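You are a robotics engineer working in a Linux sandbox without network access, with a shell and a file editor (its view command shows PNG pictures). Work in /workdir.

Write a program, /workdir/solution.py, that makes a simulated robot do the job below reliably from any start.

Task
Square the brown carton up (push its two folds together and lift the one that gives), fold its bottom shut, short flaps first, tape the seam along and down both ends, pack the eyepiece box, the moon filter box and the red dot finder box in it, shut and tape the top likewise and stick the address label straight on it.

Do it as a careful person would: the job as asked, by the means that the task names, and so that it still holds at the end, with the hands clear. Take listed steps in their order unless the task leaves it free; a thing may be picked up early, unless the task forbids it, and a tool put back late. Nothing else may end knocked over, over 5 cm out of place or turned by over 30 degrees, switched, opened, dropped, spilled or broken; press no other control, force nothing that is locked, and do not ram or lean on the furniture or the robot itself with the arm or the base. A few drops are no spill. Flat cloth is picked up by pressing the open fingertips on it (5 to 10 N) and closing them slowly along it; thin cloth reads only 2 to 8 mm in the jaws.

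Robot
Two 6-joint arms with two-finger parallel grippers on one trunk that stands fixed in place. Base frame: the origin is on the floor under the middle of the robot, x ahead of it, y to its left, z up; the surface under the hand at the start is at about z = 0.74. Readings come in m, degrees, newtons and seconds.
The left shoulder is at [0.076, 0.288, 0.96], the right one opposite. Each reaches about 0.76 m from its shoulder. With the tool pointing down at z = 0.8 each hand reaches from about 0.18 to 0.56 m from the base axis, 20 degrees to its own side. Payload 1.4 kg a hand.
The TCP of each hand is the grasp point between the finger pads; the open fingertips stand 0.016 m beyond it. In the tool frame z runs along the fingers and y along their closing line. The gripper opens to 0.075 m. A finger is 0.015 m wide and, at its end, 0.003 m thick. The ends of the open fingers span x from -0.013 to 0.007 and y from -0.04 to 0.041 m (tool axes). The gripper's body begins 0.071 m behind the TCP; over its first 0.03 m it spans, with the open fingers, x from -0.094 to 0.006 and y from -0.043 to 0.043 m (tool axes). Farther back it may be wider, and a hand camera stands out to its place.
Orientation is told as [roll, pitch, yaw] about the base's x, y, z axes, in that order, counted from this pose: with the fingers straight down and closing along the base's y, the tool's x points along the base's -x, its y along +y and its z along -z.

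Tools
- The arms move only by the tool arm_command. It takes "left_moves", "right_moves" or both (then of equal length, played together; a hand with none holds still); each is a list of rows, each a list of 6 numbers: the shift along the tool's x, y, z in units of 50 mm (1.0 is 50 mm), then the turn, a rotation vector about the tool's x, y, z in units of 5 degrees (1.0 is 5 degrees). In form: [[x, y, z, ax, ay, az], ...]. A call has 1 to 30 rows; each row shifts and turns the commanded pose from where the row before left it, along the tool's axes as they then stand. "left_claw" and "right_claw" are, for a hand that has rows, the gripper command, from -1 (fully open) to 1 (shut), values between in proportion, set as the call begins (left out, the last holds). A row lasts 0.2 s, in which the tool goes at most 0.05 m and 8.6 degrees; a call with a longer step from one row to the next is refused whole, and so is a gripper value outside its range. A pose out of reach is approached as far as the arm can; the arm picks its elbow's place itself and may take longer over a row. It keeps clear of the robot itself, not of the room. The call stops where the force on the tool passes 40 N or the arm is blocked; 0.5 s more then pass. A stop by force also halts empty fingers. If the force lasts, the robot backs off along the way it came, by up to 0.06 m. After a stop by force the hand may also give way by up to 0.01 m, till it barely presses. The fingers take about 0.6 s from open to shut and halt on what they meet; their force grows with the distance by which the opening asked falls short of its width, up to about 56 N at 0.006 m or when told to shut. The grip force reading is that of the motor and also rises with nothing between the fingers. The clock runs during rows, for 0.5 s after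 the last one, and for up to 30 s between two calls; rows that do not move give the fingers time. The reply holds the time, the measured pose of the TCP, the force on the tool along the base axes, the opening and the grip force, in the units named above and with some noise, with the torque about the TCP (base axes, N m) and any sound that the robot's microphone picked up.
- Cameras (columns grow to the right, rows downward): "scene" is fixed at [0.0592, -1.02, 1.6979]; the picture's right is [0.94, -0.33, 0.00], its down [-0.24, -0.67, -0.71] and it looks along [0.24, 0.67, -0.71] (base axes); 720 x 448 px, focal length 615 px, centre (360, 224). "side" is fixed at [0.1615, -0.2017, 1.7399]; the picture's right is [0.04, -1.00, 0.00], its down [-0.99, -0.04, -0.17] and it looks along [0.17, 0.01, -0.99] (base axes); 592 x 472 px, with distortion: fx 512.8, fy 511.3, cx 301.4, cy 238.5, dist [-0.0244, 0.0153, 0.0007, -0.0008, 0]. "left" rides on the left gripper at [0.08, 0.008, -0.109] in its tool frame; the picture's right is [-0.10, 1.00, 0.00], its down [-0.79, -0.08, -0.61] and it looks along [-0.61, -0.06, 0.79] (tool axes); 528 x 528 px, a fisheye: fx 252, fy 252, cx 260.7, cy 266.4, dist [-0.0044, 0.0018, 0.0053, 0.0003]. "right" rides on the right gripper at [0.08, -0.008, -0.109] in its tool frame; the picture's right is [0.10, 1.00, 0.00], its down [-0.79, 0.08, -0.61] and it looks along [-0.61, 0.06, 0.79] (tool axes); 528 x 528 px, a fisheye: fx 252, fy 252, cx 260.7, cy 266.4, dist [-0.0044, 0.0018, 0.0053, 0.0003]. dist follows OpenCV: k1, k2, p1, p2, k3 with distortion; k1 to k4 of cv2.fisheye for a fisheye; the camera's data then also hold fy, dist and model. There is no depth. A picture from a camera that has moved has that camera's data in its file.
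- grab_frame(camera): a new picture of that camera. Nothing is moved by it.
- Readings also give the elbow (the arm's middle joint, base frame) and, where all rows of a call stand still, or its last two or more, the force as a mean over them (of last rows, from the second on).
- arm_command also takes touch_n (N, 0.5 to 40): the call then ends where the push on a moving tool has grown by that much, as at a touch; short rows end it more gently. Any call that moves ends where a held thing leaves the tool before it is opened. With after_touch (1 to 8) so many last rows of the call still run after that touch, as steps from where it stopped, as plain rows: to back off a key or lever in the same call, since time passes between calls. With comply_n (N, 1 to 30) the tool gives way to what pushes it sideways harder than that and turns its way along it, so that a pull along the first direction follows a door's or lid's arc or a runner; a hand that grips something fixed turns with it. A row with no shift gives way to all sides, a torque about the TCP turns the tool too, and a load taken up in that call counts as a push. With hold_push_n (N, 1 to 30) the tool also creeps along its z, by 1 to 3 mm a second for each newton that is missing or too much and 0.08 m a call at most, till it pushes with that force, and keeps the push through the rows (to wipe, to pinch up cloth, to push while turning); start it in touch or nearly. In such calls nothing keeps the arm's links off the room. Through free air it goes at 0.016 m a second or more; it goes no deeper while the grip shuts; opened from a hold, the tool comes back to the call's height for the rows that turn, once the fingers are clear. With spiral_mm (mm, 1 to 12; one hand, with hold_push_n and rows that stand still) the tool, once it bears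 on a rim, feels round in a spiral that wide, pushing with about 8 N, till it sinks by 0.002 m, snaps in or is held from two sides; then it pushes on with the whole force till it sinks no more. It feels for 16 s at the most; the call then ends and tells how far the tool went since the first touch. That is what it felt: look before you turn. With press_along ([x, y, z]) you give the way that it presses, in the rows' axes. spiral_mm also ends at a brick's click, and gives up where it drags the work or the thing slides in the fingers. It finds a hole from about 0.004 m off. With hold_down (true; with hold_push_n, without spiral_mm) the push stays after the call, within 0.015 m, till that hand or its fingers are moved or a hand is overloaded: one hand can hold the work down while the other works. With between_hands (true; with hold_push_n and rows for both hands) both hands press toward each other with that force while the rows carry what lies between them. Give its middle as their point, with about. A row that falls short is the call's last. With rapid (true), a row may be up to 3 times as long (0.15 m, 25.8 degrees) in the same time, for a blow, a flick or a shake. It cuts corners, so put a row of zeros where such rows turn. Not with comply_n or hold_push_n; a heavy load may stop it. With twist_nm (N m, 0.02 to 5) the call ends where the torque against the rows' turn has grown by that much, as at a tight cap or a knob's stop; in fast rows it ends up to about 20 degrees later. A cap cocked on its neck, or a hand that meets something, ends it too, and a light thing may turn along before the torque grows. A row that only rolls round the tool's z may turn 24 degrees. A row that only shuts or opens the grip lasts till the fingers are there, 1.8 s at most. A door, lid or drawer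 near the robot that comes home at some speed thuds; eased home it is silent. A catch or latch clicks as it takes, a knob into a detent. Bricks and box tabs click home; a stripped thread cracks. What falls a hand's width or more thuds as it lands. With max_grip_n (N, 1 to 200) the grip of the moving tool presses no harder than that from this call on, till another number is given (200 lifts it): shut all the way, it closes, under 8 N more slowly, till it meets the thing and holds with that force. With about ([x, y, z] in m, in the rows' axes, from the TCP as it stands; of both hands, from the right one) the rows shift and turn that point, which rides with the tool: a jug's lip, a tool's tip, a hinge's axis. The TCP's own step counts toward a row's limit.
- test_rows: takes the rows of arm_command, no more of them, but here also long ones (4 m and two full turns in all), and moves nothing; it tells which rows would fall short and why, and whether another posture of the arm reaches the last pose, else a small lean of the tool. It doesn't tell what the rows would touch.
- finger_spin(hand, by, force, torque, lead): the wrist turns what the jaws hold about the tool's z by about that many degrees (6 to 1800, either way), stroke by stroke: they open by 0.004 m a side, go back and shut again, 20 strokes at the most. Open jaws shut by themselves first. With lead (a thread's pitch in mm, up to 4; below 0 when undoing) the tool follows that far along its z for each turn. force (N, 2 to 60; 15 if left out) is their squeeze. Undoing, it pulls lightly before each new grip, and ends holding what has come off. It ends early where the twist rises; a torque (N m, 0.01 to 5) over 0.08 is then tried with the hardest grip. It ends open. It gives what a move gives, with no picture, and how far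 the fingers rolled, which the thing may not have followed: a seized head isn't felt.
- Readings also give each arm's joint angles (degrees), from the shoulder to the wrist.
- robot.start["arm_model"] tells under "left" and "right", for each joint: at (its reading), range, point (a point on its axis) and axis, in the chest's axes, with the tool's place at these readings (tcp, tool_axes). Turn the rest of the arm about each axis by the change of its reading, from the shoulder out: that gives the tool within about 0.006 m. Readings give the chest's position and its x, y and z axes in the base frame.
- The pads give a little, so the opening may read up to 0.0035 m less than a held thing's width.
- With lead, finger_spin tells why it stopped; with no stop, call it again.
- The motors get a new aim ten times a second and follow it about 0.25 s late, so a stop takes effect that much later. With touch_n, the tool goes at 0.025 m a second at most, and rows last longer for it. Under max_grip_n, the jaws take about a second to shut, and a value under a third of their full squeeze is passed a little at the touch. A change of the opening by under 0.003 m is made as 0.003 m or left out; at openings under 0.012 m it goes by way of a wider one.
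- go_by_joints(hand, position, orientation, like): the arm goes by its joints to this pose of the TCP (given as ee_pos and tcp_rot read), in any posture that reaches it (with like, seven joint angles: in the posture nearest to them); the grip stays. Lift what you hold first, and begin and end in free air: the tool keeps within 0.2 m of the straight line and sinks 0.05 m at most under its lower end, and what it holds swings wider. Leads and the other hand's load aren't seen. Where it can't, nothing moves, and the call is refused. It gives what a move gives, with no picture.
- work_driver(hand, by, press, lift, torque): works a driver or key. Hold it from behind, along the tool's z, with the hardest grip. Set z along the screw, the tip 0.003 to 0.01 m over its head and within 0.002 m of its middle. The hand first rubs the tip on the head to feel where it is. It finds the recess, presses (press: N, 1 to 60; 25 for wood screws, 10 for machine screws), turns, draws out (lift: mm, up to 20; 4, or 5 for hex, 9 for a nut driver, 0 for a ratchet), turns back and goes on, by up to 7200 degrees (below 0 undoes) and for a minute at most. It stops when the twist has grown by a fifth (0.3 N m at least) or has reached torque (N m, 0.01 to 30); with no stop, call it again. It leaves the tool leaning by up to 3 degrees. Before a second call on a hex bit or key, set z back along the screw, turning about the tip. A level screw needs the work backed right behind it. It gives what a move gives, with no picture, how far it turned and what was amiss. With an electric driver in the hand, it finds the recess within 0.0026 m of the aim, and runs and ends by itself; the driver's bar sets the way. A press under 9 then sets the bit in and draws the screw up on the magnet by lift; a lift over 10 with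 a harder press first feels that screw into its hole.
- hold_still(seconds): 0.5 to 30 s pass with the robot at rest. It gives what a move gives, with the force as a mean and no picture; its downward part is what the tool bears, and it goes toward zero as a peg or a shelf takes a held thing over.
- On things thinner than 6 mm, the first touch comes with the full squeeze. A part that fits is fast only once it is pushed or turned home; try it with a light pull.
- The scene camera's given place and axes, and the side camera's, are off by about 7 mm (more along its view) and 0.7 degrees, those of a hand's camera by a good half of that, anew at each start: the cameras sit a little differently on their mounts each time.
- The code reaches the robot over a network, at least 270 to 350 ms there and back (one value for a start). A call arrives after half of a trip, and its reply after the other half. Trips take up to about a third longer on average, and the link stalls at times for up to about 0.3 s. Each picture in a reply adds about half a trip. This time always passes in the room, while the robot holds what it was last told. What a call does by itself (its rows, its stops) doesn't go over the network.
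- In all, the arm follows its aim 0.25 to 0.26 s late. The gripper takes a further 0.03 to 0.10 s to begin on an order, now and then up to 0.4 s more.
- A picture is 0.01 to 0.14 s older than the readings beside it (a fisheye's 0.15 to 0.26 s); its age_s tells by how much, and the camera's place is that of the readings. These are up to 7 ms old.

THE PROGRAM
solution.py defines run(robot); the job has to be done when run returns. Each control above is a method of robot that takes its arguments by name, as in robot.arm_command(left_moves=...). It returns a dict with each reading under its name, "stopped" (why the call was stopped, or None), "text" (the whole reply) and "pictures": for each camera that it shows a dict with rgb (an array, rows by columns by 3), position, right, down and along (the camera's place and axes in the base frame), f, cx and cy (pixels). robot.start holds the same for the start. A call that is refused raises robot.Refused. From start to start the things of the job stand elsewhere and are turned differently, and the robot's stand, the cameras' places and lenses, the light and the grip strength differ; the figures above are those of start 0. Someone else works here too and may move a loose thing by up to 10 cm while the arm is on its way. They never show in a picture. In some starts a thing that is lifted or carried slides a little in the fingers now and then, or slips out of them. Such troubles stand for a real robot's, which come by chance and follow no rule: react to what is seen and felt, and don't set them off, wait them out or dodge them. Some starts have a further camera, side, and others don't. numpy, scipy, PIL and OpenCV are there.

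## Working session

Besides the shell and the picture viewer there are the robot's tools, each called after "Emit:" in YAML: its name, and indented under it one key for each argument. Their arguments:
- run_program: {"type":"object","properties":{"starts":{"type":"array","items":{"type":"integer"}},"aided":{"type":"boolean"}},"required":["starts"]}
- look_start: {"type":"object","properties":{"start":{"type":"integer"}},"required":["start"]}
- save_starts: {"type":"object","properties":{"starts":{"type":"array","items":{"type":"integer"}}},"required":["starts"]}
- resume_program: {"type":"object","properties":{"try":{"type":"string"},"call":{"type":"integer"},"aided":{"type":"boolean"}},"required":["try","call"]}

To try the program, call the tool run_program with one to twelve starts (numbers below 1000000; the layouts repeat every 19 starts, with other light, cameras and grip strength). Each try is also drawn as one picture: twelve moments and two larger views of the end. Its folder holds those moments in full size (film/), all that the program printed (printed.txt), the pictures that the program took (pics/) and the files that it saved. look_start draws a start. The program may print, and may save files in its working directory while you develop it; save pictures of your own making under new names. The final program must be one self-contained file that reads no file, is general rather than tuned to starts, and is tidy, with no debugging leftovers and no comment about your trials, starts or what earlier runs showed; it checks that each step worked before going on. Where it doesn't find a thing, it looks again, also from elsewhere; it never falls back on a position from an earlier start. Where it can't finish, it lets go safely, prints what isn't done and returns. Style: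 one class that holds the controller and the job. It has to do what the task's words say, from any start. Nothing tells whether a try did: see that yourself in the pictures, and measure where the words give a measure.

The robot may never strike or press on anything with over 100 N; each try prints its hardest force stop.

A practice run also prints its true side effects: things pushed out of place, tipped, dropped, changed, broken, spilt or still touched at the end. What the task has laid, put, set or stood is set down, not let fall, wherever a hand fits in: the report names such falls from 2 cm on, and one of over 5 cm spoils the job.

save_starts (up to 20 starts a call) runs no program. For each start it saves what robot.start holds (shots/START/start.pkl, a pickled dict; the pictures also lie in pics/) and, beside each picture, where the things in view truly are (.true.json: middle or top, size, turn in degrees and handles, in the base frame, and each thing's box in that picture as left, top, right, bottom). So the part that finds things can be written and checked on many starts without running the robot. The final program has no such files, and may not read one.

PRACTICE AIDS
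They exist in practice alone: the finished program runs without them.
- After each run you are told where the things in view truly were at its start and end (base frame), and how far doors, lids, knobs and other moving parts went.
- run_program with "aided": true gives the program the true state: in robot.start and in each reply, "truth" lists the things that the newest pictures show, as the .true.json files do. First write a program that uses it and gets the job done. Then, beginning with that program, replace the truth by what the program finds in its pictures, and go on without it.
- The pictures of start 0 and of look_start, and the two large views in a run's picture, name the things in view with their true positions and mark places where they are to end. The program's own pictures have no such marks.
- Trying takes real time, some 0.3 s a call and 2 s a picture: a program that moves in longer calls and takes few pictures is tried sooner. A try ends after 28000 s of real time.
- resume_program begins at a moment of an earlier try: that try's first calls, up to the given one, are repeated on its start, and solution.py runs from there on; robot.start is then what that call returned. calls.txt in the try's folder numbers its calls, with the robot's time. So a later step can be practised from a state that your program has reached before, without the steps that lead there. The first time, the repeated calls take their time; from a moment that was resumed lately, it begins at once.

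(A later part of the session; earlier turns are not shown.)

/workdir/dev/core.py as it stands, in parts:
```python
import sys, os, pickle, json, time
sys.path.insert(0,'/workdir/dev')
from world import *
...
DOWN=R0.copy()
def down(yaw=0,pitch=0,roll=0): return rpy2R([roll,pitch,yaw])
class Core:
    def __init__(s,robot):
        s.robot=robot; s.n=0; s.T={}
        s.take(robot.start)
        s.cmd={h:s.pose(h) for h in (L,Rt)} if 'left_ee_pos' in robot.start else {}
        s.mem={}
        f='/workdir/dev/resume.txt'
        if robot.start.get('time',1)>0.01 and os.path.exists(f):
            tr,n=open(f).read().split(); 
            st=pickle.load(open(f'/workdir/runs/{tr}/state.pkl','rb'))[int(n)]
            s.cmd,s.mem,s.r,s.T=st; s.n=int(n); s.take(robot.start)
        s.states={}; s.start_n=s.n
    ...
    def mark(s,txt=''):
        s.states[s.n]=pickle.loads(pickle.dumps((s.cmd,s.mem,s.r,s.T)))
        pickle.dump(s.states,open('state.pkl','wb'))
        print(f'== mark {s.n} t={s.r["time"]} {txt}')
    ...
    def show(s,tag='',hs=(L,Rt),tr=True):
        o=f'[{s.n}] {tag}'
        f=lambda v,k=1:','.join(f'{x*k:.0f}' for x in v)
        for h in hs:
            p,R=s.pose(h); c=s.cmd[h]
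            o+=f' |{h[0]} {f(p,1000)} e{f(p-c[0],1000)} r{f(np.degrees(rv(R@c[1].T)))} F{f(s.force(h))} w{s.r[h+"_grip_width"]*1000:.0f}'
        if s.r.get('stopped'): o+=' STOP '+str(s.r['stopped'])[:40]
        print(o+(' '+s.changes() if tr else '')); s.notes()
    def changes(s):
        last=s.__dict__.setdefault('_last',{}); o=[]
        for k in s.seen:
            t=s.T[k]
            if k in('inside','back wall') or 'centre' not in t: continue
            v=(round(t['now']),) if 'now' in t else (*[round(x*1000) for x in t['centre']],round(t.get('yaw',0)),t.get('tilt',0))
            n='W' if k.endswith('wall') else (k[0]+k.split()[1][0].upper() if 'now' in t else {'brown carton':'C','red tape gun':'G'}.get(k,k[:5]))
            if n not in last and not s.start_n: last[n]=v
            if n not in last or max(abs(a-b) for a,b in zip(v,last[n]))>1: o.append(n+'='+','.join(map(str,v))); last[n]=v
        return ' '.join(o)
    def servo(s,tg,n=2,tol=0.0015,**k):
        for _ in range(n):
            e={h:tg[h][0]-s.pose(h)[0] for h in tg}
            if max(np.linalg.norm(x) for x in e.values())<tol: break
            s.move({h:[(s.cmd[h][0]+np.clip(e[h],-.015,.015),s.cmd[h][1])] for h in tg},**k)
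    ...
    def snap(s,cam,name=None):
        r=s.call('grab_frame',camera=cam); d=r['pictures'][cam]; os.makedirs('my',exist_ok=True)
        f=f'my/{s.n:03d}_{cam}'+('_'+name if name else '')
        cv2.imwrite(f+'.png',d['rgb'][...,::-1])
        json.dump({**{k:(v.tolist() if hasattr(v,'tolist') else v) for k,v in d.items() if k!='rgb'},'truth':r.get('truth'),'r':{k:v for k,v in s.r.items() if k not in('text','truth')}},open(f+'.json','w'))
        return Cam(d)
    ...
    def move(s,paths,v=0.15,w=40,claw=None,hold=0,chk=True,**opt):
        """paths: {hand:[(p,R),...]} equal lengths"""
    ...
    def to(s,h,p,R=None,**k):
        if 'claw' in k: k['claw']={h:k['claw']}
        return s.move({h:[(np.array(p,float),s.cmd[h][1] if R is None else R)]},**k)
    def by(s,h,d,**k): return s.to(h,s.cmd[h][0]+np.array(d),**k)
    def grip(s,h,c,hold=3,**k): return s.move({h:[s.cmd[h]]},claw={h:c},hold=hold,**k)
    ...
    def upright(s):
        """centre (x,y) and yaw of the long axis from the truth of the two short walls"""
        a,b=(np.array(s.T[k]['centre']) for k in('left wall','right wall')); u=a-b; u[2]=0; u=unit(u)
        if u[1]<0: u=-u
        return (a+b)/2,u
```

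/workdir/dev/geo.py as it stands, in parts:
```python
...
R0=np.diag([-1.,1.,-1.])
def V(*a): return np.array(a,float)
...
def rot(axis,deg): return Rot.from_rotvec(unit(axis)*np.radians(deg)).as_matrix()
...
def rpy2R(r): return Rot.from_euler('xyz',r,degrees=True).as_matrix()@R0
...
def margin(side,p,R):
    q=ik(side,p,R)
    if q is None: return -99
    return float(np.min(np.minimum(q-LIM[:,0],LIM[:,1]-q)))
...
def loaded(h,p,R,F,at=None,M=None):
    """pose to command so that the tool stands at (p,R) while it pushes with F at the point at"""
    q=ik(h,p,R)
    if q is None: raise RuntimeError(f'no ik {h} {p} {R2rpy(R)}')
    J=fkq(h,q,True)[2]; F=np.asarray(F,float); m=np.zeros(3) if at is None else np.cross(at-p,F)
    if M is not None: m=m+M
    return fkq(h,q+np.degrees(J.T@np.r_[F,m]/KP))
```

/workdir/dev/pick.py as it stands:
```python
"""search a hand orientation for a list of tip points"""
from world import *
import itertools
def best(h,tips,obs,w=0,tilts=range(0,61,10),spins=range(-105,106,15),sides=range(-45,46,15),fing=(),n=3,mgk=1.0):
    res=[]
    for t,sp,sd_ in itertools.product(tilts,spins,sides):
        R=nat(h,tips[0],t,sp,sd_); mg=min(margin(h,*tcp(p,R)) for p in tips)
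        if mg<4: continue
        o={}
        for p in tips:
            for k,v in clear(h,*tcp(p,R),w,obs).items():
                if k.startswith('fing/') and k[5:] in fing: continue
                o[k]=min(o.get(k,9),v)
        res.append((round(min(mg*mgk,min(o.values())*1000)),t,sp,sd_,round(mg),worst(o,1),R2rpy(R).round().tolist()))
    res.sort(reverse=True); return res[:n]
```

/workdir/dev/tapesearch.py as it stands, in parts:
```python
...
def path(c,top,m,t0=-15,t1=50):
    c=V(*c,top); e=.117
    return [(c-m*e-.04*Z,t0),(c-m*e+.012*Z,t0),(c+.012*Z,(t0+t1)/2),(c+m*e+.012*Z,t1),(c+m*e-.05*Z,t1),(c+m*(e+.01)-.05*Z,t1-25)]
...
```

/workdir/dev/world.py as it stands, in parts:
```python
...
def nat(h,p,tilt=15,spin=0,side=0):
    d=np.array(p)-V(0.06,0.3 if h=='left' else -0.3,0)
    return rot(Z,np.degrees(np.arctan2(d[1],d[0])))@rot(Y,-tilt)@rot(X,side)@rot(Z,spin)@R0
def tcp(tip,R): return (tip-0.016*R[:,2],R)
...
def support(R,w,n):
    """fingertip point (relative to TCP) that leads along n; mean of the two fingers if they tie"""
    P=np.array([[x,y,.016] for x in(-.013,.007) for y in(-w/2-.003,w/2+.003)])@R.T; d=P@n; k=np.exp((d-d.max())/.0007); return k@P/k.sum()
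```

View /workdir/v/m.png

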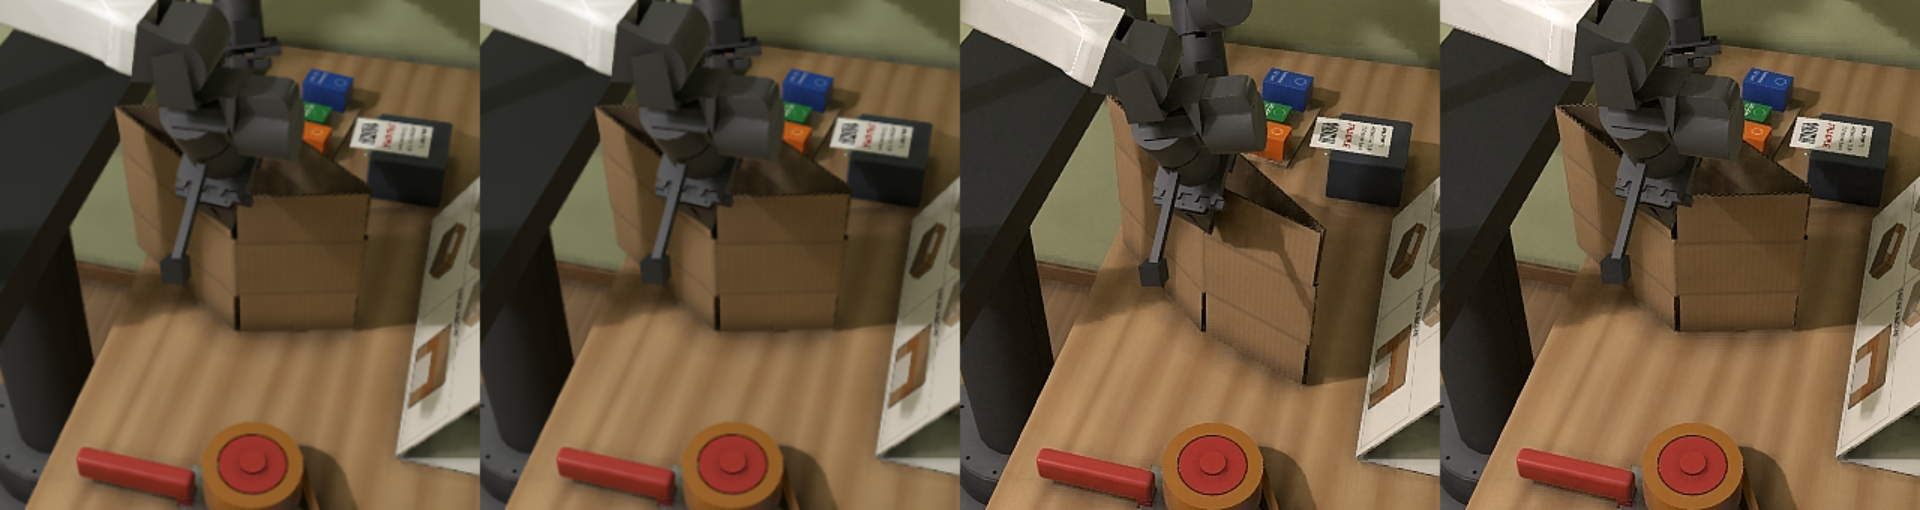

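```bash
cd /workdir
cat > solution.py <<'EOF'
import sys; sys.path.insert(0,'/workdir/dev')
from core import *
def run(robot):
    s=Core(robot); s.changes()
    RL=nat(L,V(.41,-.06,.9),40); R=down(0,-5)
    pl=V(.415,-.07,.897)
    s.move({L:[tcp(pl+0.04*Z,RL)],Rt:[tcp(V(.285,-.19,.93),R)]}); s.move({L:[loaded(L,*tcp(pl,RL),-3*Z)]},v=0.05)
    H=V(.345,-.19,.893)
    for a in (-12,-6,0,6,12,18,26,34,45,55,45,30,15,0,-15):
        r=np.radians(a); n=Z*np.cos(r)-X*np.sin(r); p=H+.06*(-X*np.cos(r)-Z*np.sin(r))+.004*n
        s.move({Rt:[tcp(p,R)]},v=0.05,hold=2,chk=False); s.show(f'a{a}',(Rt,))
    s.mark()
EOF
python dev/dry.py 17 71
```

```text
resume 017_start4 71
dry ok, t= 172.3
```

Emit:
resume_program:
  try: "017_start4"
  call: 71
  aided: true

```text
start 4: the program ran to its end; ended at 172 s after 17 calls; force stops 0; side effects: parcel back is still touched; picture: runs/021_start4/film.png
truly, at the start (base frame, m): brown carton middle [0.44, -0.12, 0.742], turned -90.0 degrees; eyepiece box middle [0.439, 0.325, 0.771], turned -99.0 degrees; brown carton inside top [0.395, -0.12, 0.818], turned -90.0 degrees; moon filter box middle [0.428, 0.256, 0.761], turned -99.0 degrees; red dot finder box middle [0.417, 0.187, 0.769], turned -99.0 degrees; address label middle [0.564, 0.16, 0.815], turned -90.0 degrees; brown carton left bottom flap middle [0.355, -0.09, 0.748], turned to 0.0 degrees (shut 90.0, open 0.0); brown carton front bottom flap middle [0.351, -0.12, 0.742], turned to 0.0 degrees (shut 90.0, open 0.0); goods board middle [0.428, 0.256, 0.744], turned -99.0 degrees; brown carton left wall middle [0.44, -0.09, 0.748], turned to 2.0 degrees (shut 90.0, open 0.0); brown carton back bottom flap middle [0.351, -0.27, 0.751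], turned to 0.0 degrees (shut 90.0, open 0.0); brown carton right bottom flap middle [0.355, -0.3, 0.744], turned to -0.0 degrees (shut 90.0, open 0.0); brown carton back wall middle [0.44, -0.27, 0.751], turned to 178.0 degrees (shut 90.0, open 0.0); brown carton left top flap middle [0.525, -0.09, 0.748], turned to 0.0 degrees (shut 90.0, open 0.0); brown carton front top flap middle [0.529, -0.12, 0.742], turned to 0.0 degrees (shut 90.0, open 0.0); brown carton right wall middle [0.44, -0.3, 0.744], turned to 2.0 degrees (shut 90.0, open 0.0)
truly, at the end (base frame, m): brown carton middle [0.397, -0.126, 0.742], turned -90.0 degrees; eyepiece box middle [0.439, 0.325, 0.771], turned -99.0 degrees; moon filter box middle [0.428, 0.256, 0.761], turned -99.0 degrees; red dot finder box middle [0.417, 0.187, 0.769], turned -99.0 degrees; address label middle [0.564, 0.16, 0.815], turned -90.0 degrees; brown carton back bottom flap middle [0.31, -0.161, 0.879], turned to 19.3 degrees (shut 90.0, open 0.0); brown carton left wall middle [0.397, -0.037, 0.817], turned to 76.4 degrees (shut 90.0, open 0.0); brown carton back wall middle [0.397, -0.161, 0.891], turned to 103.6 degrees (shut 90.0, open 0.0); brown carton right bottom flap middle [0.313, -0.252, 0.816], turned to -2.0 degrees (shut 90.0, open 0.0); brown carton left top flap middle [0.481, -0.037, 0.817], turned to 1.2 degrees (shut 90.0, open 0.0); brown carton back top flap middle [0.486, -0.16, 0.891], turned to 0.0 degrees (shut 90.0, open 0.0); brown carton left bottom flap middle [0.312, -0.037, 0.817], turned to 0.0 degrees (shut 90.0, open 0.0); brown carton right wall middle [0.398, -0.25, 0.816], turned to 76.4 degrees (shut 90.0, open 0.0); brown carton front bottom flap middle [0.308, -0.126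, 0.742], turned to 1.0 degrees (shut 90.0, open 0.0); brown carton front top flap middle [0.486, -0.125, 0.742], turned to 0.3 degrees (shut 90.0, open 0.0); brown carton right top flap middle [0.483, -0.25, 0.816], turned to -0.0 degrees (shut 90.0, open 0.0)
truly, parts that move: brown carton left bottom flap turns from 90 (shut) to 0 (open) degrees: 0 at the start, 0 to 0 on the way, 0 at the end; brown carton front bottom flap turns from 90 (shut) to 0 (open) degrees: 0 at the start, 0 to 1 on the way, 1 at the end; brown carton left wall turns from 90 (shut) to 0 (open) degrees: 2 at the start, 2 to 81.9 on the way, 76.4 at the end; brown carton back bottom flap turns from 90 (shut) to 0 (open) degrees: 0 at the start, 0 to 38.2 on the way, 19.3 at the end; brown carton right bottom flap turns from 90 (shut) to 0 (open) degrees: -0 at the start, -7.3 to -0 on the way, -2 at the end; brown carton back wall turns from 90 (shut) to 0 (open) degrees: 178 at the start, 98.1 to 178 on the way, 103.6 at the end; brown carton left top flap turns from 90 (shut) to 0 (open) degrees: 0 at the start, 0 to 1.3 on the way, 1.2 at the end; brown carton front top flap turns from 90 (shut) to 0 (open) degrees: 0 at the start, 0 to 0.3 on the way, 0.3 at the end
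[74] a-12 |r 287,-191,930 e1,-1,4 r-0,-1,0 F0,0,1 w0 W=78 fT=0
[75] a-6 |r 285,-191,923 e1,-1,4 r-0,-1,0 F0,-0,1 w0 
[76] a0 |r 285,-192,916 e1,-2,4 r-0,-1,0 F0,-0,0 w0 
[77] a6 |r 285,-192,910 e1,-2,4 r-0,-1,0 F1,0,1 w0 
[78] a12 |r 285,-192,905 e1,-2,5 r-0,-1,0 F-0,-1,3 w0 bB=4
[79] a18 |r 285,-192,901 e-0,-2,7 r-0,-0,-0 F-0,-1,4 w0 bB=8
[80] a26 |r 287,-192,896 e-1,-3,10 r-0,-0,-0 F-1,-1,7 w0 bB=14
[81] a34 |r 288,-192,890 e-3,-2,11 r-1,-0,-0 F-1,-1,8 w0 bB=21 rB=-2
[82] a45 |r 292,-194,881 e-7,-4,12 r-1,1,-0 F-2,-1,8 w0 bB=30 rB=-4
[83] a55 |r 295,-197,874 e-11,-7,12 r-1,2,-0 F-3,-1,9 w0 bB=38 rB=-7 W=76
[84] a45 |r 294,-196,874 e-4,-6,5 r-1,1,0 F1,-1,6 w0 
[85] a30 |r 290,-195,883 e0,-5,0 r-1,1,0 F1,-1,2 w0 bB=28 rB=-4
[86] a15 |r 284,-195,891 e-1,-5,-6 r-1,1,0 F0,-0,-1 w0 bB=19 rB=-2
[87] a0 |r 283,-193,906 e-1,-3,-7 r-1,1,0 F0,-0,-1 w0 
[88] a-15 |r 286,-192,921 e-1,-2,-7 r-1,1,0 F-0,-0,-1 w0 
== mark 88 t=171.9
```

```bash
cd /workdir
cat > solution.py <<'EOF'
import sys; sys.path.insert(0,'/workdir/dev')
from core import *
def run(robot):
    s=Core(robot); s.changes(); n=(L,Rt)
    c,u=s.upright()
    if c[2]<0.85: c=V(.4,-.16,.866)
    u=rot(Z,-4)@u
    Ry=rot(Z,np.degrees(np.arctan2(u[1],u[0]))-90); w=0.05
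    R={L:Ry@down(-90,-48),Rt:Ry@down(90,-48)}; sg={L:1,Rt:-1}
    def F(h,a,f=0,gap=0,r=0.058):
        a=np.radians(a); nn=sg[h]*u*np.cos(a)+Z*np.sin(a); at=c+sg[h]*.105*u+.047*Z+r*(Z*np.cos(a)-sg[h]*u*np.sin(a))+(.0035+gap)*nn
        return loaded(h,at-support(R[h],w,-nn)+0.003*Z,R[h],-f*nn,at)
    s.move({h:[F(h,0,0,0.04)] for h in n},claw={h:1-w/.0375 for h in n}); s.move({h:[F(h,0,0,0.006)] for h in n},v=0.06); s.show('pre')
    for a,f in ((0,1.5),(10,3),(25,4),(45,4),(70,4),(90,4)): s.move({h:[F(h,a,f)] for h in n},v=0.06,chk=a>80); s.show(f'a{a}')
    s.snap('scene'); s.mark()
    s.move({h:[F(h,70),F(h,45)] for h in n},v=0.08); s.show('back')
    for a in (110,125):
        s.move({h:[F(h,90,2),F(h,a,4)] for h in n},v=0.06); s.show(f'a{a}'); s.move({h:[F(h,90),F(h,60)] for h in n},v=0.08); s.show('back')
    s.mark(); s.snap('scene')
EOF
python dev/dry.py 20 85
```

```text
resume 020_start4 85
RuntimeError: unreachable right row 9/10 [ 0.431 -0.33   0.975] [  0.    -48.     95.418] q=[ -17.996   36.778   63.501  103.534   47.004 -122.909]
 [' "/workdir/solution.py", line 13, in run', '"/workdir/dev/core.py", line 84, in move']
```

```bash
cd /workdir; cat > /tmp/q.py <<'EOF'
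import sys; sys.path.insert(0,'/workdir/dev')
from pick import *
def down(yaw=0,pitch=0,roll=0): return rpy2R([roll,pitch,yaw])
for name,h,sg,Rr in(('L out48','left',1,down(-90,-48)),('R out48','right',-1,down(90,-48)),('R in15','right',-1,rot(X,15)@down(-90,0)),('R in30','right',-1,rot(X,30)@down(-90,0))):
  print(name)
  for cx,cy in itertools.product((.33,.38,.43),(-.1,-.17)):
    o=[]
    for psi in (45,60,75,90,105,120):
        u=rot(Z,psi)@X; R=rot(Z,psi-90)@Rr; m=99
        for cz in(.866,.79):
          for a,g in((0,.03),(0,0),(45,0),(90,0),(115,0)):
            a=np.radians(a); nn=sg*u*np.cos(a)+Z*np.sin(a); at=V(cx,cy,cz)+sg*.105*u+.047*Z+.058*(Z*np.cos(a)-sg*u*np.sin(a))+(.0035+g)*nn
            m=min(m,margin(h,at-support(R,.05,-nn),R))
        o.append(round(m))
    print('  ',cx,cy,o)
EOF
python /tmp/q.py
```

```text
L out48
   0.33 -0.1 [-99, -1, 27, 47, 35, 27]
   0.33 -0.17 [-99, 1, 35, 53, 44, 39]
   0.38 -0.1 [-99, -99, 19, 45, 44, 34]
   0.38 -0.17 [-99, -99, 25, 50, 53, 45]
   0.43 -0.1 [-99, -99, 7, 39, 55, 43]
   0.43 -0.17 [-99, -99, -99, 44, 60, 54]
R out48
   0.33 -0.1 [10, 16, 21, 8, -6, -22]
   0.33 -0.17 [8, 13, 5, -6, -17, -30]
   0.38 -0.1 [16, 27, 25, 7, -11, -39]
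   0.38 -0.17 [18, 23, 9, -5, -22, -99]
   0.43 -0.1 [23, 37, 27, 5, -21, -99]
   0.43 -0.17 [27, 30, 12, -8, -40, -99]
R in15
   0.33 -0.1 [-49, -27, -7, 12, 8, 1]
   0.33 -0.17 [-31, -9, 10, 10, 5, -3]
   0.38 -0.1 [-43, -23, -3, 13, 4, -9]
   0.38 -0.17 [-28, -8, 10, 8, 0, -13]
   0.43 -0.1 [-39, -20, -1, 9, -4, -99]
   0.43 -0.17 [-26, -7, 11, 5, -9, -99]
R in30
   0.33 -0.1 [-48, -23, 0, 14, 5, -7]
   0.33 -0.17 [-26, -1, 12, 6, -2, -14]
   0.38 -0.1 [-42, -20, 2, 13, 0, -21]
   0.38 -0.17 [-25, -2, 15, 5, -8, -99]
   0.43 -0.1 [-38, -17, 3, 10, -9, -99]
   0.43 -0.17 [-24, -3, 15, 2, -21, -99]
```

```bash
cd /workdir; cat > solution.py <<'EOF'
import sys; sys.path.insert(0,'/workdir/dev')
from core import *
def run(robot):
    s=Core(robot); s.changes()
    c=V(0.348,-0.138,0.94)
    def ori(h,ph): return rot(Y,ph)@rot(X,-35 if h==L else 35)@rot(Z,-20 if h==L else 20)@DOWN
    n=(L,Rt); sg={L:1,Rt:-1}
    def P(h,c,yaw,gap=0,F=0):
        Ry=rot(Z,yaw); R=Ry@ori(h,-5); nn=-sg[h]*Ry@Y; at=c-nn*(0.1085+gap); return loaded(h,at-support(R,0,nn),R,F*nn+(0.5*Z if F else 0),at)
    def both(seq,**k): s.move({h:[P(h,*a) for a in seq] for h in n},**k)
    both([(c+0.01*Z,0,0,3),(V(.38,-.115,.95),-20,0,3)],v=0.08,chk=False); s.show('carry')
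    both([(V(.38,-.115,.93),-20,0,3),(V(.39,-.115,.907),-20,0,3)],v=0.04,chk=False); s.show('down')
    both([(V(.39,-.115,.912),-20,0.03,0)],v=0.06,chk=False); s.show('free'); s.mark()
    c,u=s.upright()
    if c[2]<0.85: c=V(.4,-.12,.866); u=rot(Z,80)@X
    u=rot(Z,-4)@u; print(c,u)
    Ry=rot(Z,np.degrees(np.arctan2(u[1],u[0]))-90); w=0.05
    R={L:Ry@down(-90,-48),Rt:Ry@down(90,-48)}
    def F(h,a,f=0,gap=0,r=0.058):
        a=np.radians(a); nn=sg[h]*u*np.cos(a)+Z*np.sin(a); at=c+sg[h]*.105*u+.047*Z+r*(Z*np.cos(a)-sg[h]*u*np.sin(a))+(.0035+gap)*nn
        return loaded(h,at-support(R[h],w,-nn)+0.003*Z,R[h],-f*nn,at)
    s.move({h:[F(h,0,0,0.04)] for h in n},claw={h:1-w/.0375 for h in n}); s.move({h:[F(h,0,0,0.006)] for h in n},v=0.06); s.show('pre')
    for a,f in ((0,1.5),(10,3),(25,4),(45,4),(70,4),(90,4)): s.move({h:[F(h,a,f)] for h in n},v=0.06,chk=a>80); s.show(f'a{a}')
    s.snap('scene'); s.mark()
    s.move({h:[F(h,70),F(h,45)] for h in n},v=0.08); s.show('back')
    for a in (110,125):
        s.move({h:[F(h,90,2),F(h,a,4)] for h in n},v=0.06); s.show(f'a{a}'); s.move({h:[F(h,90),F(h,60)] for h in n},v=0.08); s.show('back')
    s.mark(); s.snap('scene')
EOF
python dev/dry.py 19 82
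```

```text
resume 019_start4 82
RuntimeError: unreachable right row 10/11 [ 0.361 -0.305  0.989] [ -0.   -48.    90.83] q=[ -18.054   15.734   90.619   93.419   45.32  -117.077]
 [' "/workdir/solution.py", line 22, in run', '"/workdir/dev/core.py", line 84, in move']
```

```bash
cd /workdir; sed -i "s/s.robot=robot; s.n=0; s.T={}/s.robot=robot; s.n=0; s.T={}; s.dry=type(robot).__name__=='Fake'/" dev/core.py; sed -i 's/if c\[2\]<0.85: c=V(.4,-.12,.866)/if s.dry: c=V(.41,-.12,.866)/' solution.py; python dev/dry.py 19 82
```

```text
resume 019_start4 82
dry ok, t= 188.0
```

Emit:
resume_program:
  try: "019_start4"
  call: 82
  aided: true

```text
start 4: the program crashed; ended at 165 s after 3 calls; force stops 0; side effects: none; picture: runs/022_start4/film.png
truly, at the start (base frame, m): brown carton middle [0.44, -0.12, 0.742], turned -90.0 degrees; eyepiece box middle [0.439, 0.325, 0.771], turned -99.0 degrees; brown carton inside top [0.395, -0.12, 0.818], turned -90.0 degrees; moon filter box middle [0.428, 0.256, 0.761], turned -99.0 degrees; red dot finder box middle [0.417, 0.187, 0.769], turned -99.0 degrees; address label middle [0.564, 0.16, 0.815], turned -90.0 degrees; brown carton left bottom flap middle [0.355, -0.09, 0.748], turned to 0.0 degrees (shut 90.0, open 0.0); brown carton front bottom flap middle [0.351, -0.12, 0.742], turned to 0.0 degrees (shut 90.0, open 0.0); goods board middle [0.428, 0.256, 0.744], turned -99.0 degrees; brown carton left wall middle [0.44, -0.09, 0.748], turned to 2.0 degrees (shut 90.0, open 0.0); brown carton back bottom flap middle [0.351, -0.27, 0.751], turned to 0.0 degrees (shut 90.0, open 0.0); brown carton right bottom flap middle [0.355, -0.3, 0.744], turned to -0.0 degrees (shut 90.0, open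 0.0); brown carton back wall middle [0.44, -0.27, 0.751], turned to 178.0 degrees (shut 90.0, open 0.0); brown carton left top flap middle [0.525, -0.09, 0.748], turned to 0.0 degrees (shut 90.0, open 0.0); brown carton front top flap middle [0.529, -0.12, 0.742], turned to 0.0 degrees (shut 90.0, open 0.0); brown carton right wall middle [0.44, -0.3, 0.744], turned to 2.0 degrees (shut 90.0, open 0.0)
truly, at the end (base frame, m): brown carton middle [0.386, -0.109, 0.866], turned -106.0 degrees; eyepiece box middle [0.439, 0.325, 0.771], turned -99.0 degrees; brown carton inside top [0.46, -0.13, 0.911], turned -106.0 degrees; moon filter box middle [0.428, 0.256, 0.761], turned -99.0 degrees; red dot finder box middle [0.417, 0.187, 0.769], turned -99.0 degrees; address label middle [0.564, 0.16, 0.815], turned -90.0 degrees; brown carton left bottom flap middle [0.488, -0.032, 0.951], turned to 0.0 degrees (shut 90.0, open 0.0); brown carton left wall middle [0.488, -0.032, 0.866], turned to 86.5 degrees (shut 90.0, open 0.0); brown carton right bottom flap middle [0.429, -0.236, 0.951], turned to 1.4 degrees (shut 90.0, open 0.0); brown carton right wall middle [0.429, -0.237, 0.866], turned to 86.5 degrees (shut 90.0, open 0.0); brown carton front bottom flap middle [0.386, -0.109, 0.955], turned to 0.7 degrees (shut 90.0, open 0.0); brown carton left top flap middle [0.487, -0.032, 0.782], turned to 1.2 degrees (shut 90.0, open 0.0); brown carton right top flap middle [0.429, -0.237, 0.782], turned to -0.0 degrees (shut 90.0, open 0.0); brown carton front top flap middle [0.386, -0.109, 0.778], turned to 0.1 degrees (shut 90.0, open 0.0); brown carton back bottom flap middle [0.531, -0.159, 0.955], turned to 0.0 degrees (shut 90.0, open 0.0); brown carton back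 wall middle [0.531, -0.159, 0.866], turned to 93.5 degrees (shut 90.0, open 0.0)
truly, parts that move: brown carton left bottom flap turns from 90 (shut) to 0 (open) degrees: 0 at the start, 0 to 0 on the way, 0 at the end; brown carton front bottom flap turns from 90 (shut) to 0 (open) degrees: 0 at the start, 0 to 0.7 on the way, 0.7 at the end; brown carton left wall turns from 90 (shut) to 0 (open) degrees: 2 at the start, 2 to 87.5 on the way, 86.5 at the end; brown carton back bottom flap turns from 90 (shut) to 0 (open) degrees: 0 at the start, 0 to 0 on the way, 0 at the end; brown carton right bottom flap turns from 90 (shut) to 0 (open) degrees: -0 at the start, -0 to 2.2 on the way, 1.4 at the end; brown carton back wall turns from 90 (shut) to 0 (open) degrees: 178 at the start, 92.5 to 178 on the way, 93.5 at the end; brown carton left top flap turns from 90 (shut) to 0 (open) degrees: 0 at the start, 0 to 1.3 on the way, 1.2 at the end; brown carton front top flap turns from 90 (shut) to 0 (open) degrees: 0 at the start, 0 to 13.2 on the way, 0.1 at the end
[83] carry |l 404,-0,961 e0,7,-4 r3,-1,1 F-3,4,-2 w0 |r 330,-224,960 e-1,-6,-4 r-1,1,-0 F-0,-3,-1 w0 C=319,-90,863,-105,68
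[84] down |l 425,-3,935 e10,6,13 r0,-3,1 F-0,3,2 w0 |r 349,-225,932 e7,-7,11 r-2,-3,-1 F0,-4,6 w0 C=326,-93,859,-106,78 W=88 fT=13
[85] free |l 428,30,924 e-3,-4,4 r-1,-0,-0 F-4,1,0 w0 |r 328,-253,921 e2,2,1 r0,-1,0 F-1,1,0 w0 C=386,-109,866,-106,90 W=86 fT=0
== mark 85 t=165.3 
[ 0.459 -0.135  0.866] [0.343 0.939 0.   ]
Traceback (most recent call last):
  File "solution.py", line 22, in run
    s.move({h:[F(h,0,0,0.04)] for h in n},claw={h:1-w/.0375 for h in n}); s.move({h:[F(h,0,0,0.006)] for h in n},v=0.06); s.show('pre')
               ~^^^^^^^^^^^^
  File "solution.py", line 21, in F
    return loaded(h,at-support(R[h],w,-nn)+0.003*Z,R[h],-f*nn,at)
  File "/workdir/dev/geo.py", line 121, in loaded
    if q is None: raise RuntimeError(f'no ik {h} {p} {R2rpy(R)}')
                  ^^^^^^^^^^^^^^^^^^^^^^^^^^^^^^^^^^^^^^^^^^^^^^^
RuntimeError: no ik left [0.516 0.024 0.975] [   0.     -48.    -110.056]
```

```bash
cd /workdir; python - <<'EOF'
s=open('solution.py').read()
a=s.index("    both([(c+0.01*Z"); b=s.index("    c,u=s.upright()")
s=s[:a]+'''    both([(c+0.01*Z,0,0,3),(V(.36,-.11,.95),-15,0,3)],v=0.06,chk=False,hold=5); s.show('carry')
    both([(V(.36,-.11,.932),-15,0,3),(V(.385,-.117,.925),-15,0,3),(V(.395,-.12,.915),-15,0,2)],v=0.04,chk=False); s.show('down')
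    both([(V(.395,-.12,.915),-15,0.03,0)],v=0.04,chk=False); s.show('free'); s.mark()
'''+s[b:]
s=s.replace("u=rot(Z,-4)@u; print(c,u)","u=rot(Z,(s.T['left wall']['now']-90)/2)@u; print(c,u)")
open('solution.py','w').write(s)
EOF
python dev/dry.py 19 82
```

```text
resume 019_start4 82
dry ok, t= 189.6
```

Emit:
resume_program:
  try: "019_start4"
  call: 82
  aided: true

```text
start 4: the program ran to its end; ended at 191 s after 18 calls; force stops 0; side effects: parcel back bottom is still touched; parcel front bottom is still touched; picture: runs/023_start4/film.png
truly, at the start (base frame, m): brown carton middle [0.44, -0.12, 0.742], turned -90.0 degrees; eyepiece box middle [0.439, 0.325, 0.771], turned -99.0 degrees; brown carton inside top [0.395, -0.12, 0.818], turned -90.0 degrees; moon filter box middle [0.428, 0.256, 0.761], turned -99.0 degrees; red dot finder box middle [0.417, 0.187, 0.769], turned -99.0 degrees; address label middle [0.564, 0.16, 0.815], turned -90.0 degrees; brown carton left bottom flap middle [0.355, -0.09, 0.748], turned to 0.0 degrees (shut 90.0, open 0.0); brown carton front bottom flap middle [0.351, -0.12, 0.742], turned to 0.0 degrees (shut 90.0, open 0.0); goods board middle [0.428, 0.256, 0.744], turned -99.0 degrees; brown carton left wall middle [0.44, -0.09, 0.748], turned to 2.0 degrees (shut 90.0, open 0.0); brown carton back bottom flap middle [0.351, -0.27, 0.751], turned to 0.0 degrees (shut 90.0, open 0.0); brown carton right bottom flap middle [0.355, -0.3, 0.744], turned to -0.0 degrees (shut 90.0, open 0.0); brown carton back wall middle [0.44, -0.27, 0.751], turned to 178.0 degrees (shut 90.0, open 0.0); brown carton left top flap middle [0.525, -0.09, 0.748], turned to 0.0 degrees (shut 90.0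, open 0.0); brown carton front top flap middle [0.529, -0.12, 0.742], turned to 0.0 degrees (shut 90.0, open 0.0); brown carton right wall middle [0.44, -0.3, 0.744], turned to 2.0 degrees (shut 90.0, open 0.0)
truly, at the end (base frame, m): brown carton middle [0.328, -0.152, 0.867], turned -13.0 degrees; eyepiece box middle [0.439, 0.325, 0.771], turned -99.0 degrees; brown carton inside top [0.345, -0.077, 0.911], turned -13.0 degrees; moon filter box middle [0.428, 0.256, 0.761], turned -99.0 degrees; red dot finder box middle [0.417, 0.187, 0.769], turned -99.0 degrees; address label middle [0.564, 0.16, 0.815], turned -90.0 degrees; brown carton front bottom flap middle [0.328, -0.152, 0.956], turned to -0.6 degrees (shut 90.0, open 0.0); brown carton back bottom flap middle [0.465, -0.084, 0.955], turned to -0.9 degrees (shut 90.0, open 0.0); brown carton back wall middle [0.464, -0.085, 0.866], turned to 142.3 degrees (shut 90.0, open 0.0); brown carton left bottom flap middle [0.293, -0.094, 0.952], turned to 1.3 degrees (shut 90.0, open 0.0); brown carton left wall middle [0.293, -0.094, 0.867], turned to 37.7 degrees (shut 90.0, open 0.0); brown carton right bottom flap middle [0.499, -0.142, 0.952], turned to 1.3 degrees (shut 90.0, open 0.0); brown carton right wall middle [0.499, -0.143, 0.867], turned to 37.7 degrees (shut 90.0, open 0.0); brown carton front top flap middle [0.328, -0.152, 0.778], turned to 0.2 degrees (shut 90.0, open 0.0); brown carton back top flap middle [0.464, -0.085, 0.778], turned to -0.0 degrees (shut 90.0, open 0.0); brown carton left top flap middle [0.293, -0.095, 0.782], turned to 1.1 degrees (shut 90.0, open 0.0)
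truly, parts that move: brown carton left bottom flap turns from 90 (shut) to 0 (open) degrees: 0 at the start, 0 to 3.7 on the way, 1.3 at the end; brown carton front bottom flap turns from 90 (shut) to 0 (open) degrees: 0 at the start, -1.8 to 0.7 on the way, -0.6 at the end; brown carton left wall turns from 90 (shut) to 0 (open) degrees: 2 at the start, 2 to 83.8 on the way, 37.7 at the end; brown carton back bottom flap turns from 90 (shut) to 0 (open) degrees: 0 at the start, -1.1 to 0 on the way, -0.9 at the end; brown carton right bottom flap turns from 90 (shut) to 0 (open) degrees: -0 at the start, -0 to 4.2 on the way, 1.3 at the end; brown carton back wall turns from 90 (shut) to 0 (open) degrees: 178 at the start, 96.2 to 178 on the way, 142.3 at the end; brown carton left top flap turns from 90 (shut) to 0 (open) degrees: 0 at the start, 0 to 1.3 on the way, 1.1 at the end; brown carton front top flap turns from 90 (shut) to 0 (open) degrees: 0 at the start, -2.1 to 1 on the way, 0.2 at the end
[83] carry |l 374,8,960 e-2,8,-5 r2,-0,1 F-2,2,-1 w0 |r 321,-222,960 e2,-5,-4 r-1,1,-0 F1,-2,0 w0 C=292,-89,861,-99,71
[84] down |l 411,-3,929 e-1,4,0 r1,-0,1 F-1,1,-1 w0 |r 348,-231,927 e-5,-2,-1 r-1,1,-1 F-3,0,-1 w0 C=309,-92,866,-99,90 W=80 fT=1
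[85] free |l 423,26,925 e-0,-6,2 r-1,-0,0 F1,-1,0 w0 |r 344,-264,923 e-0,2,-0 r-0,-0,-0 F0,0,-1 w0 
== mark 85 t=167.1 
[ 0.382 -0.117  0.866] [0.249 0.968 0.   ]
[87] pre |l 414,17,968 e-2,2,-7 r0,1,0 F-2,1,-1 w50 |r 348,-248,974 e-0,-1,-1 r-0,0,0 F2,-1,-0 w50 
[88] a0 |l 410,7,970 e-2,4,-7 r1,1,0 F0,0,-1 w50 |r 350,-240,975 e-1,-3,-2 r-1,0,0 F0,0,-1 w50 
[89] a10 |l 407,-4,972 e1,8,-6 r1,0,1 F2,1,0 w50 |r 352,-230,975 e-1,-7,-3 r-1,1,-1 F0,-2,0 w50 C=315,-100,866,-89,90 lB=4 rB=4 W=76
[90] a25 |l 400,-20,971 e-1,6,2 r1,0,0 F-2,2,0 w50 |r 355,-214,970 e-1,-5,-2 r-1,0,-0 F0,-2,0 w50 C=316,-103,866,-65,90 W=54
[91] a45 |l 394,-43,965 e-0,6,0 r1,0,0 F-2,3,-1 w50 |r 362,-192,970 e1,-6,1 r-1,-1,-1 F-0,-2,1 w50 C=319,-111,866,-46,90 rB=2 W=38
[92] a70 |l 394,-51,945 e3,6,6 r0,-0,0 F-2,2,-0 w50 |r 375,-176,965 e14,-1,20 r2,-5,0 F0,-2,7 w50 C=322,-106,866,-39,90 lB=2 W=29
[93] a90 |l 394,-50,924 e3,4,9 r-0,-0,0 F1,0,2 w50 |r 365,-178,929 e5,-3,7 r1,-2,0 F1,-2,1 w50 C=306,-120,866,-30,90 fB=-1 W=33
== mark 94 t=178.8 
[95] back |l 397,-40,957 e-4,2,-16 r2,1,0 F-0,0,-1 w50 |r 361,-193,962 e-2,-3,-10 r-1,2,-1 F-1,-0,-1 w50 C=302,-132,887,-33,92 W=42
[96] a110 |l 395,-56,930 e1,-10,36 r-5,-1,-1 F2,2,10 w50 |r 372,-175,927 e15,7,27 r3,-5,1 F-2,-2,12 w50 C=308,-121,866,-26,90 W=31 fT=-2
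[97] back |l 392,-54,960 e-6,1,-4 r1,1,-0 F-4,2,-3 w50 |r 364,-181,955 e-3,-3,-9 r-1,2,-0 F-0,0,-1 w50 C=302,-120,889,-29,88 W=34
[98] a125 |l 394,-44,897 e-3,-7,16 r-3,0,-1 F-2,3,2 w50 |r 363,-188,894 e8,2,7 r1,-1,0 F1,-1,3 w50 C=306,-123,866,-27,90 fT=0
[99] back |l 397,-52,950 e-1,2,-14 r2,1,0 F-1,1,-0 w50 |r 363,-180,956 e-3,-2,-8 r-1,1,-0 F0,-0,-2 w50 C=328,-152,867,-13,90 W=38
== mark 99 t=190.2
```

```bash
cd /workdir
cat > solution.py <<'EOF'
import sys; sys.path.insert(0,'/workdir/dev')
from core import *
def run(robot):
    s=Core(robot); s.changes(); n=(L,Rt); sg={L:1,Rt:-1}
    c,u=s.upright(); wv=np.cross(u,Z)
    Ry=rot(Z,np.degrees(np.arctan2(u[1],u[0]))-90)
    R={L:Ry@down(-80,-50),Rt:Ry@down(80,-50)}
    def F(h,a,f=0,gap=0,dn=0,r=0.062):
        a=np.radians(a); nn=sg[h]*u*np.cos(a)+Z*np.sin(a); at=c+sg[h]*(.105*u-0.012*wv)+.047*Z+r*(Z*np.cos(a)-sg[h]*u*np.sin(a))+(.0035+gap)*nn
        return loaded(h,at-support(R[h],0,-nn)+0.002*Z,R[h],-f*nn-dn*Z,at)
    s.move({h:[F(h,0,0,0.04)] for h in n}); s.move({h:[F(h,0,0,0.006)] for h in n},v=0.06); s.show('pre'); s.snap(L); s.snap(Rt)
    for a,f,dn in ((0,2,0),(5,3,2),(15,4,3),(30,4,3),(45,4,2),(70,4,0),(90,4,0)):
        s.move({h:[F(h,a,f,0,dn)] for h in n},v=0.06,chk=a>80); s.show(f'a{a}')
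        if s.T['left wall']['now']<60: return
    s.snap('scene'); s.mark()
    s.move({h:[F(h,70),F(h,45)] for h in n},v=0.08); s.show('back')
    for a in (110,125):
        s.move({h:[F(h,90,2),F(h,a,4)] for h in n},v=0.06); s.show(f'a{a}'); s.move({h:[F(h,90),F(h,60)] for h in n},v=0.08); s.show('back')
    s.mark(); s.snap('scene')
EOF
python dev/dry.py 23 85
```

```text
resume 023_start4 85
dry ok, t= 192.0
```

Emit:
resume_program:
  try: "023_start4"
  call: 85
  aided: true

```text
start 4: the program ran to its end; ended at 177 s after 8 calls; force stops 0; side effects: parcel left bottom is still touched; parcel front bottom is still touched; parcel right bottom is still touched; picture: runs/024_start4/film.png
truly, at the start (base frame, m): brown carton middle [0.44, -0.12, 0.742], turned -90.0 degrees; eyepiece box middle [0.439, 0.325, 0.771], turned -99.0 degrees; brown carton inside top [0.395, -0.12, 0.818], turned -90.0 degrees; moon filter box middle [0.428, 0.256, 0.761], turned -99.0 degrees; red dot finder box middle [0.417, 0.187, 0.769], turned -99.0 degrees; address label middle [0.564, 0.16, 0.815], turned -90.0 degrees; brown carton left bottom flap middle [0.355, -0.09, 0.748], turned to 0.0 degrees (shut 90.0, open 0.0); brown carton front bottom flap middle [0.351, -0.12, 0.742], turned to 0.0 degrees (shut 90.0, open 0.0); goods board middle [0.428, 0.256, 0.744], turned -99.0 degrees; brown carton left wall middle [0.44, -0.09, 0.748], turned to 2.0 degrees (shut 90.0, open 0.0); brown carton back bottom flap middle [0.351, -0.27, 0.751], turned to 0.0 degrees (shut 90.0, open 0.0); brown carton right bottom flap middle [0.355, -0.3, 0.744], turned to -0.0 degrees (shut 90.0, open 0.0); brown carton back wall middle [0.44,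 -0.27, 0.751], turned to 178.0 degrees (shut 90.0, open 0.0); brown carton left top flap middle [0.525, -0.09, 0.748], turned to 0.0 degrees (shut 90.0, open 0.0); brown carton front top flap middle [0.529, -0.12, 0.742], turned to 0.0 degrees (shut 90.0, open 0.0); brown carton right wall middle [0.44, -0.3, 0.744], turned to 2.0 degrees (shut 90.0, open 0.0)
truly, at the end (base frame, m): brown carton middle [0.326, -0.108, 0.866], turned -64.0 degrees; eyepiece box middle [0.439, 0.325, 0.771], turned -99.0 degrees; brown carton inside top [0.395, -0.074, 0.911], turned -64.0 degrees; moon filter box middle [0.428, 0.256, 0.761], turned -99.0 degrees; red dot finder box middle [0.417, 0.187, 0.769], turned -99.0 degrees; address label middle [0.564, 0.16, 0.815], turned -90.0 degrees; brown carton left bottom flap middle [0.356, -0.024, 0.951], turned to 2.6 degrees (shut 90.0, open 0.0); brown carton right bottom flap middle [0.448, -0.213, 0.951], turned to 1.3 degrees (shut 90.0, open 0.0); brown carton left wall middle [0.356, -0.022, 0.866], turned to 55.0 degrees (shut 90.0, open 0.0); brown carton front bottom flap middle [0.326, -0.108, 0.955], turned to 0.1 degrees (shut 90.0, open 0.0); brown carton right wall middle [0.448, -0.214, 0.866], turned to 55.0 degrees (shut 90.0, open 0.0); brown carton back bottom flap middle [0.478, -0.129, 0.955], turned to -0.1 degrees (shut 90.0, open 0.0); brown carton back wall middle [0.478, -0.129, 0.866], turned to 125.0 degrees (shut 90.0, open 0.0); brown carton left top flap middle [0.356, -0.023, 0.782], turned to 1.2 degrees (shut 90.0, open 0.0); brown carton right top flap middle [0.448, -0.214, 0.782], turned to -0.0 degrees (shut 90.0, open 0.0); brown carton front top flap middle [0.327, -0.108, 0.778], turned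 to 0.9 degrees (shut 90.0, open 0.0)
truly, parts that move: brown carton left bottom flap turns from 90 (shut) to 0 (open) degrees: 0 at the start, 0 to 4.6 on the way, 2.6 at the end; brown carton front bottom flap turns from 90 (shut) to 0 (open) degrees: 0 at the start, 0 to 0.7 on the way, 0.1 at the end; brown carton left wall turns from 90 (shut) to 0 (open) degrees: 2 at the start, 2 to 83.8 on the way, 55 at the end; brown carton back bottom flap turns from 90 (shut) to 0 (open) degrees: 0 at the start, -0.1 to 0 on the way, -0.1 at the end; brown carton right bottom flap turns from 90 (shut) to 0 (open) degrees: -0 at the start, -0 to 4.5 on the way, 1.3 at the end; brown carton back wall turns from 90 (shut) to 0 (open) degrees: 178 at the start, 96.2 to 178 on the way, 125 at the end; brown carton left top flap turns from 90 (shut) to 0 (open) degrees: 0 at the start, 0 to 1.3 on the way, 1.2 at the end; brown carton front top flap turns from 90 (shut) to 0 (open) degrees: 0 at the start, 0 to 1 on the way, 0.9 at the end
[87] pre |l 387,22,975 e-4,3,-2 r-0,1,-0 F-1,1,-1 w0 |r 369,-251,977 e-0,0,-0 r0,0,0 F2,-1,1 w0 fT=1
[90] a0 |l 386,10,981 e-2,4,-0 r1,-0,0 F-0,0,-0 w0 |r 370,-242,978 e-1,-3,-2 r-1,1,-0 F1,-1,0 w0 
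[91] a5 |l 383,6,976 e1,4,4 r-0,-1,0 F-1,1,1 w0 |r 367,-237,973 e-0,-3,-1 r-1,0,-0 F1,-2,0 w0 C=309,-99,866,-93,90
[92] a15 |l 376,-1,963 e1,6,0 r1,-0,1 F-1,2,-0 w0 |r 366,-229,966 e1,-6,-2 r-1,-0,-0 F1,-3,1 w0 C=321,-106,866,-79,90 lB=5 rB=4 W=71
[93] a30 |l 371,-12,950 e-1,6,-1 r1,0,0 F-1,3,-1 w0 |r 368,-214,960 e2,-4,1 r-1,-0,-0 F1,-1,0 w0 C=326,-108,866,-64,90 lB=3 rB=1 W=55
```

```bash
cd /workdir
cat >> dev/world.py <<'EOF'
ROLLER=V(.1415,-.05,0)
def gunR(m,tau):
    c,s=np.cos(np.radians(tau)),np.sin(np.radians(tau)); gx=-Z*c-m*s; gy=-m*c+Z*s; return np.column_stack([gx,gy,np.cross(gx,gy)])
def grasp(beta,rev,gx=-.05,gz=-.005): return V(gx,-.018,gz),rot(Y,-beta)@(rot(Z,180)@R0 if rev else R0)
def toolpose(p,G,g): return p+G@(g[0]-ROLLER),G@g[1]
EOF
cat > solution.py <<'EOF'
import sys; sys.path.insert(0,'/workdir/dev')
from core import *
def run(robot):
    s=Core(robot); s.changes()
    s.mem['ignore']=('handle',)
    c=V(.46,-.439,.769); G=np.eye(3)
    def pick(c,G,g):
        p,R=c+G@g[0],G@g[1]
        s.to(Rt,p+0.09*Z,R,claw=-0.35,w=42); s.to(Rt,p+0.012*Z,v=0.1); s.servo({Rt:(p,R)},n=2,v=0.04); s.show('at',(Rt,)); s.grip(Rt,1,hold=3); s.show('grip',(Rt,))
    g=grasp(0,0,-.085)
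    s.to(Rt,V(.38,-.36,.96)); pick(c,G,g); s.snap(Rt)
    s.mem['ignore']=('handle','roll','nose','roller')
    s.by(Rt,0.05*Z,v=0.06,hold=2); s.show('lift',(Rt,)); print(s.r['right_moment'])
    piv=c+V(.036,.01,0); G=rot(Z,50); c=piv+G@(c-piv)
    s.to(Rt,c+G@g[0]+0.05*Z,G@g[1]); s.to(Rt,c+G@g[0]+0.003*Z,v=0.04); s.show('down',(Rt,)); s.grip(Rt,-0.35); s.by(Rt,0.09*Z); s.show('staged',(Rt,))
    if not s.dry: t=s.T['red tape gun']; c=V(*t['centre']); G=rot(Z,t['yaw'])
    g=grasp(10,1); s.to(Rt,s.cmd[Rt][0]+0.02*Z,down(-40)); pick(c,G,g); s.snap(Rt)
    s.by(Rt,0.12*Z,v=0.06,hold=2); s.show('lift',(Rt,)); print(s.r['right_moment']); s.mark()
    m=Y; s.move({Rt:[toolpose(V(.41,-.36,.92),gunR(m,-15),g)]},hold=2); s.show('up',(Rt,)); print(s.T['red tape gun'],s.r['right_moment']); s.snap(Rt); s.snap('scene'); s.mark()
EOF
python dev/dry.py 17 71
```

```text
resume 017_start4 71
dry ok, t= 181.2
   !! 74 right fing/roll:4 body/roll:28
   !! 75 right fing/roll:4 body/roll:28
```

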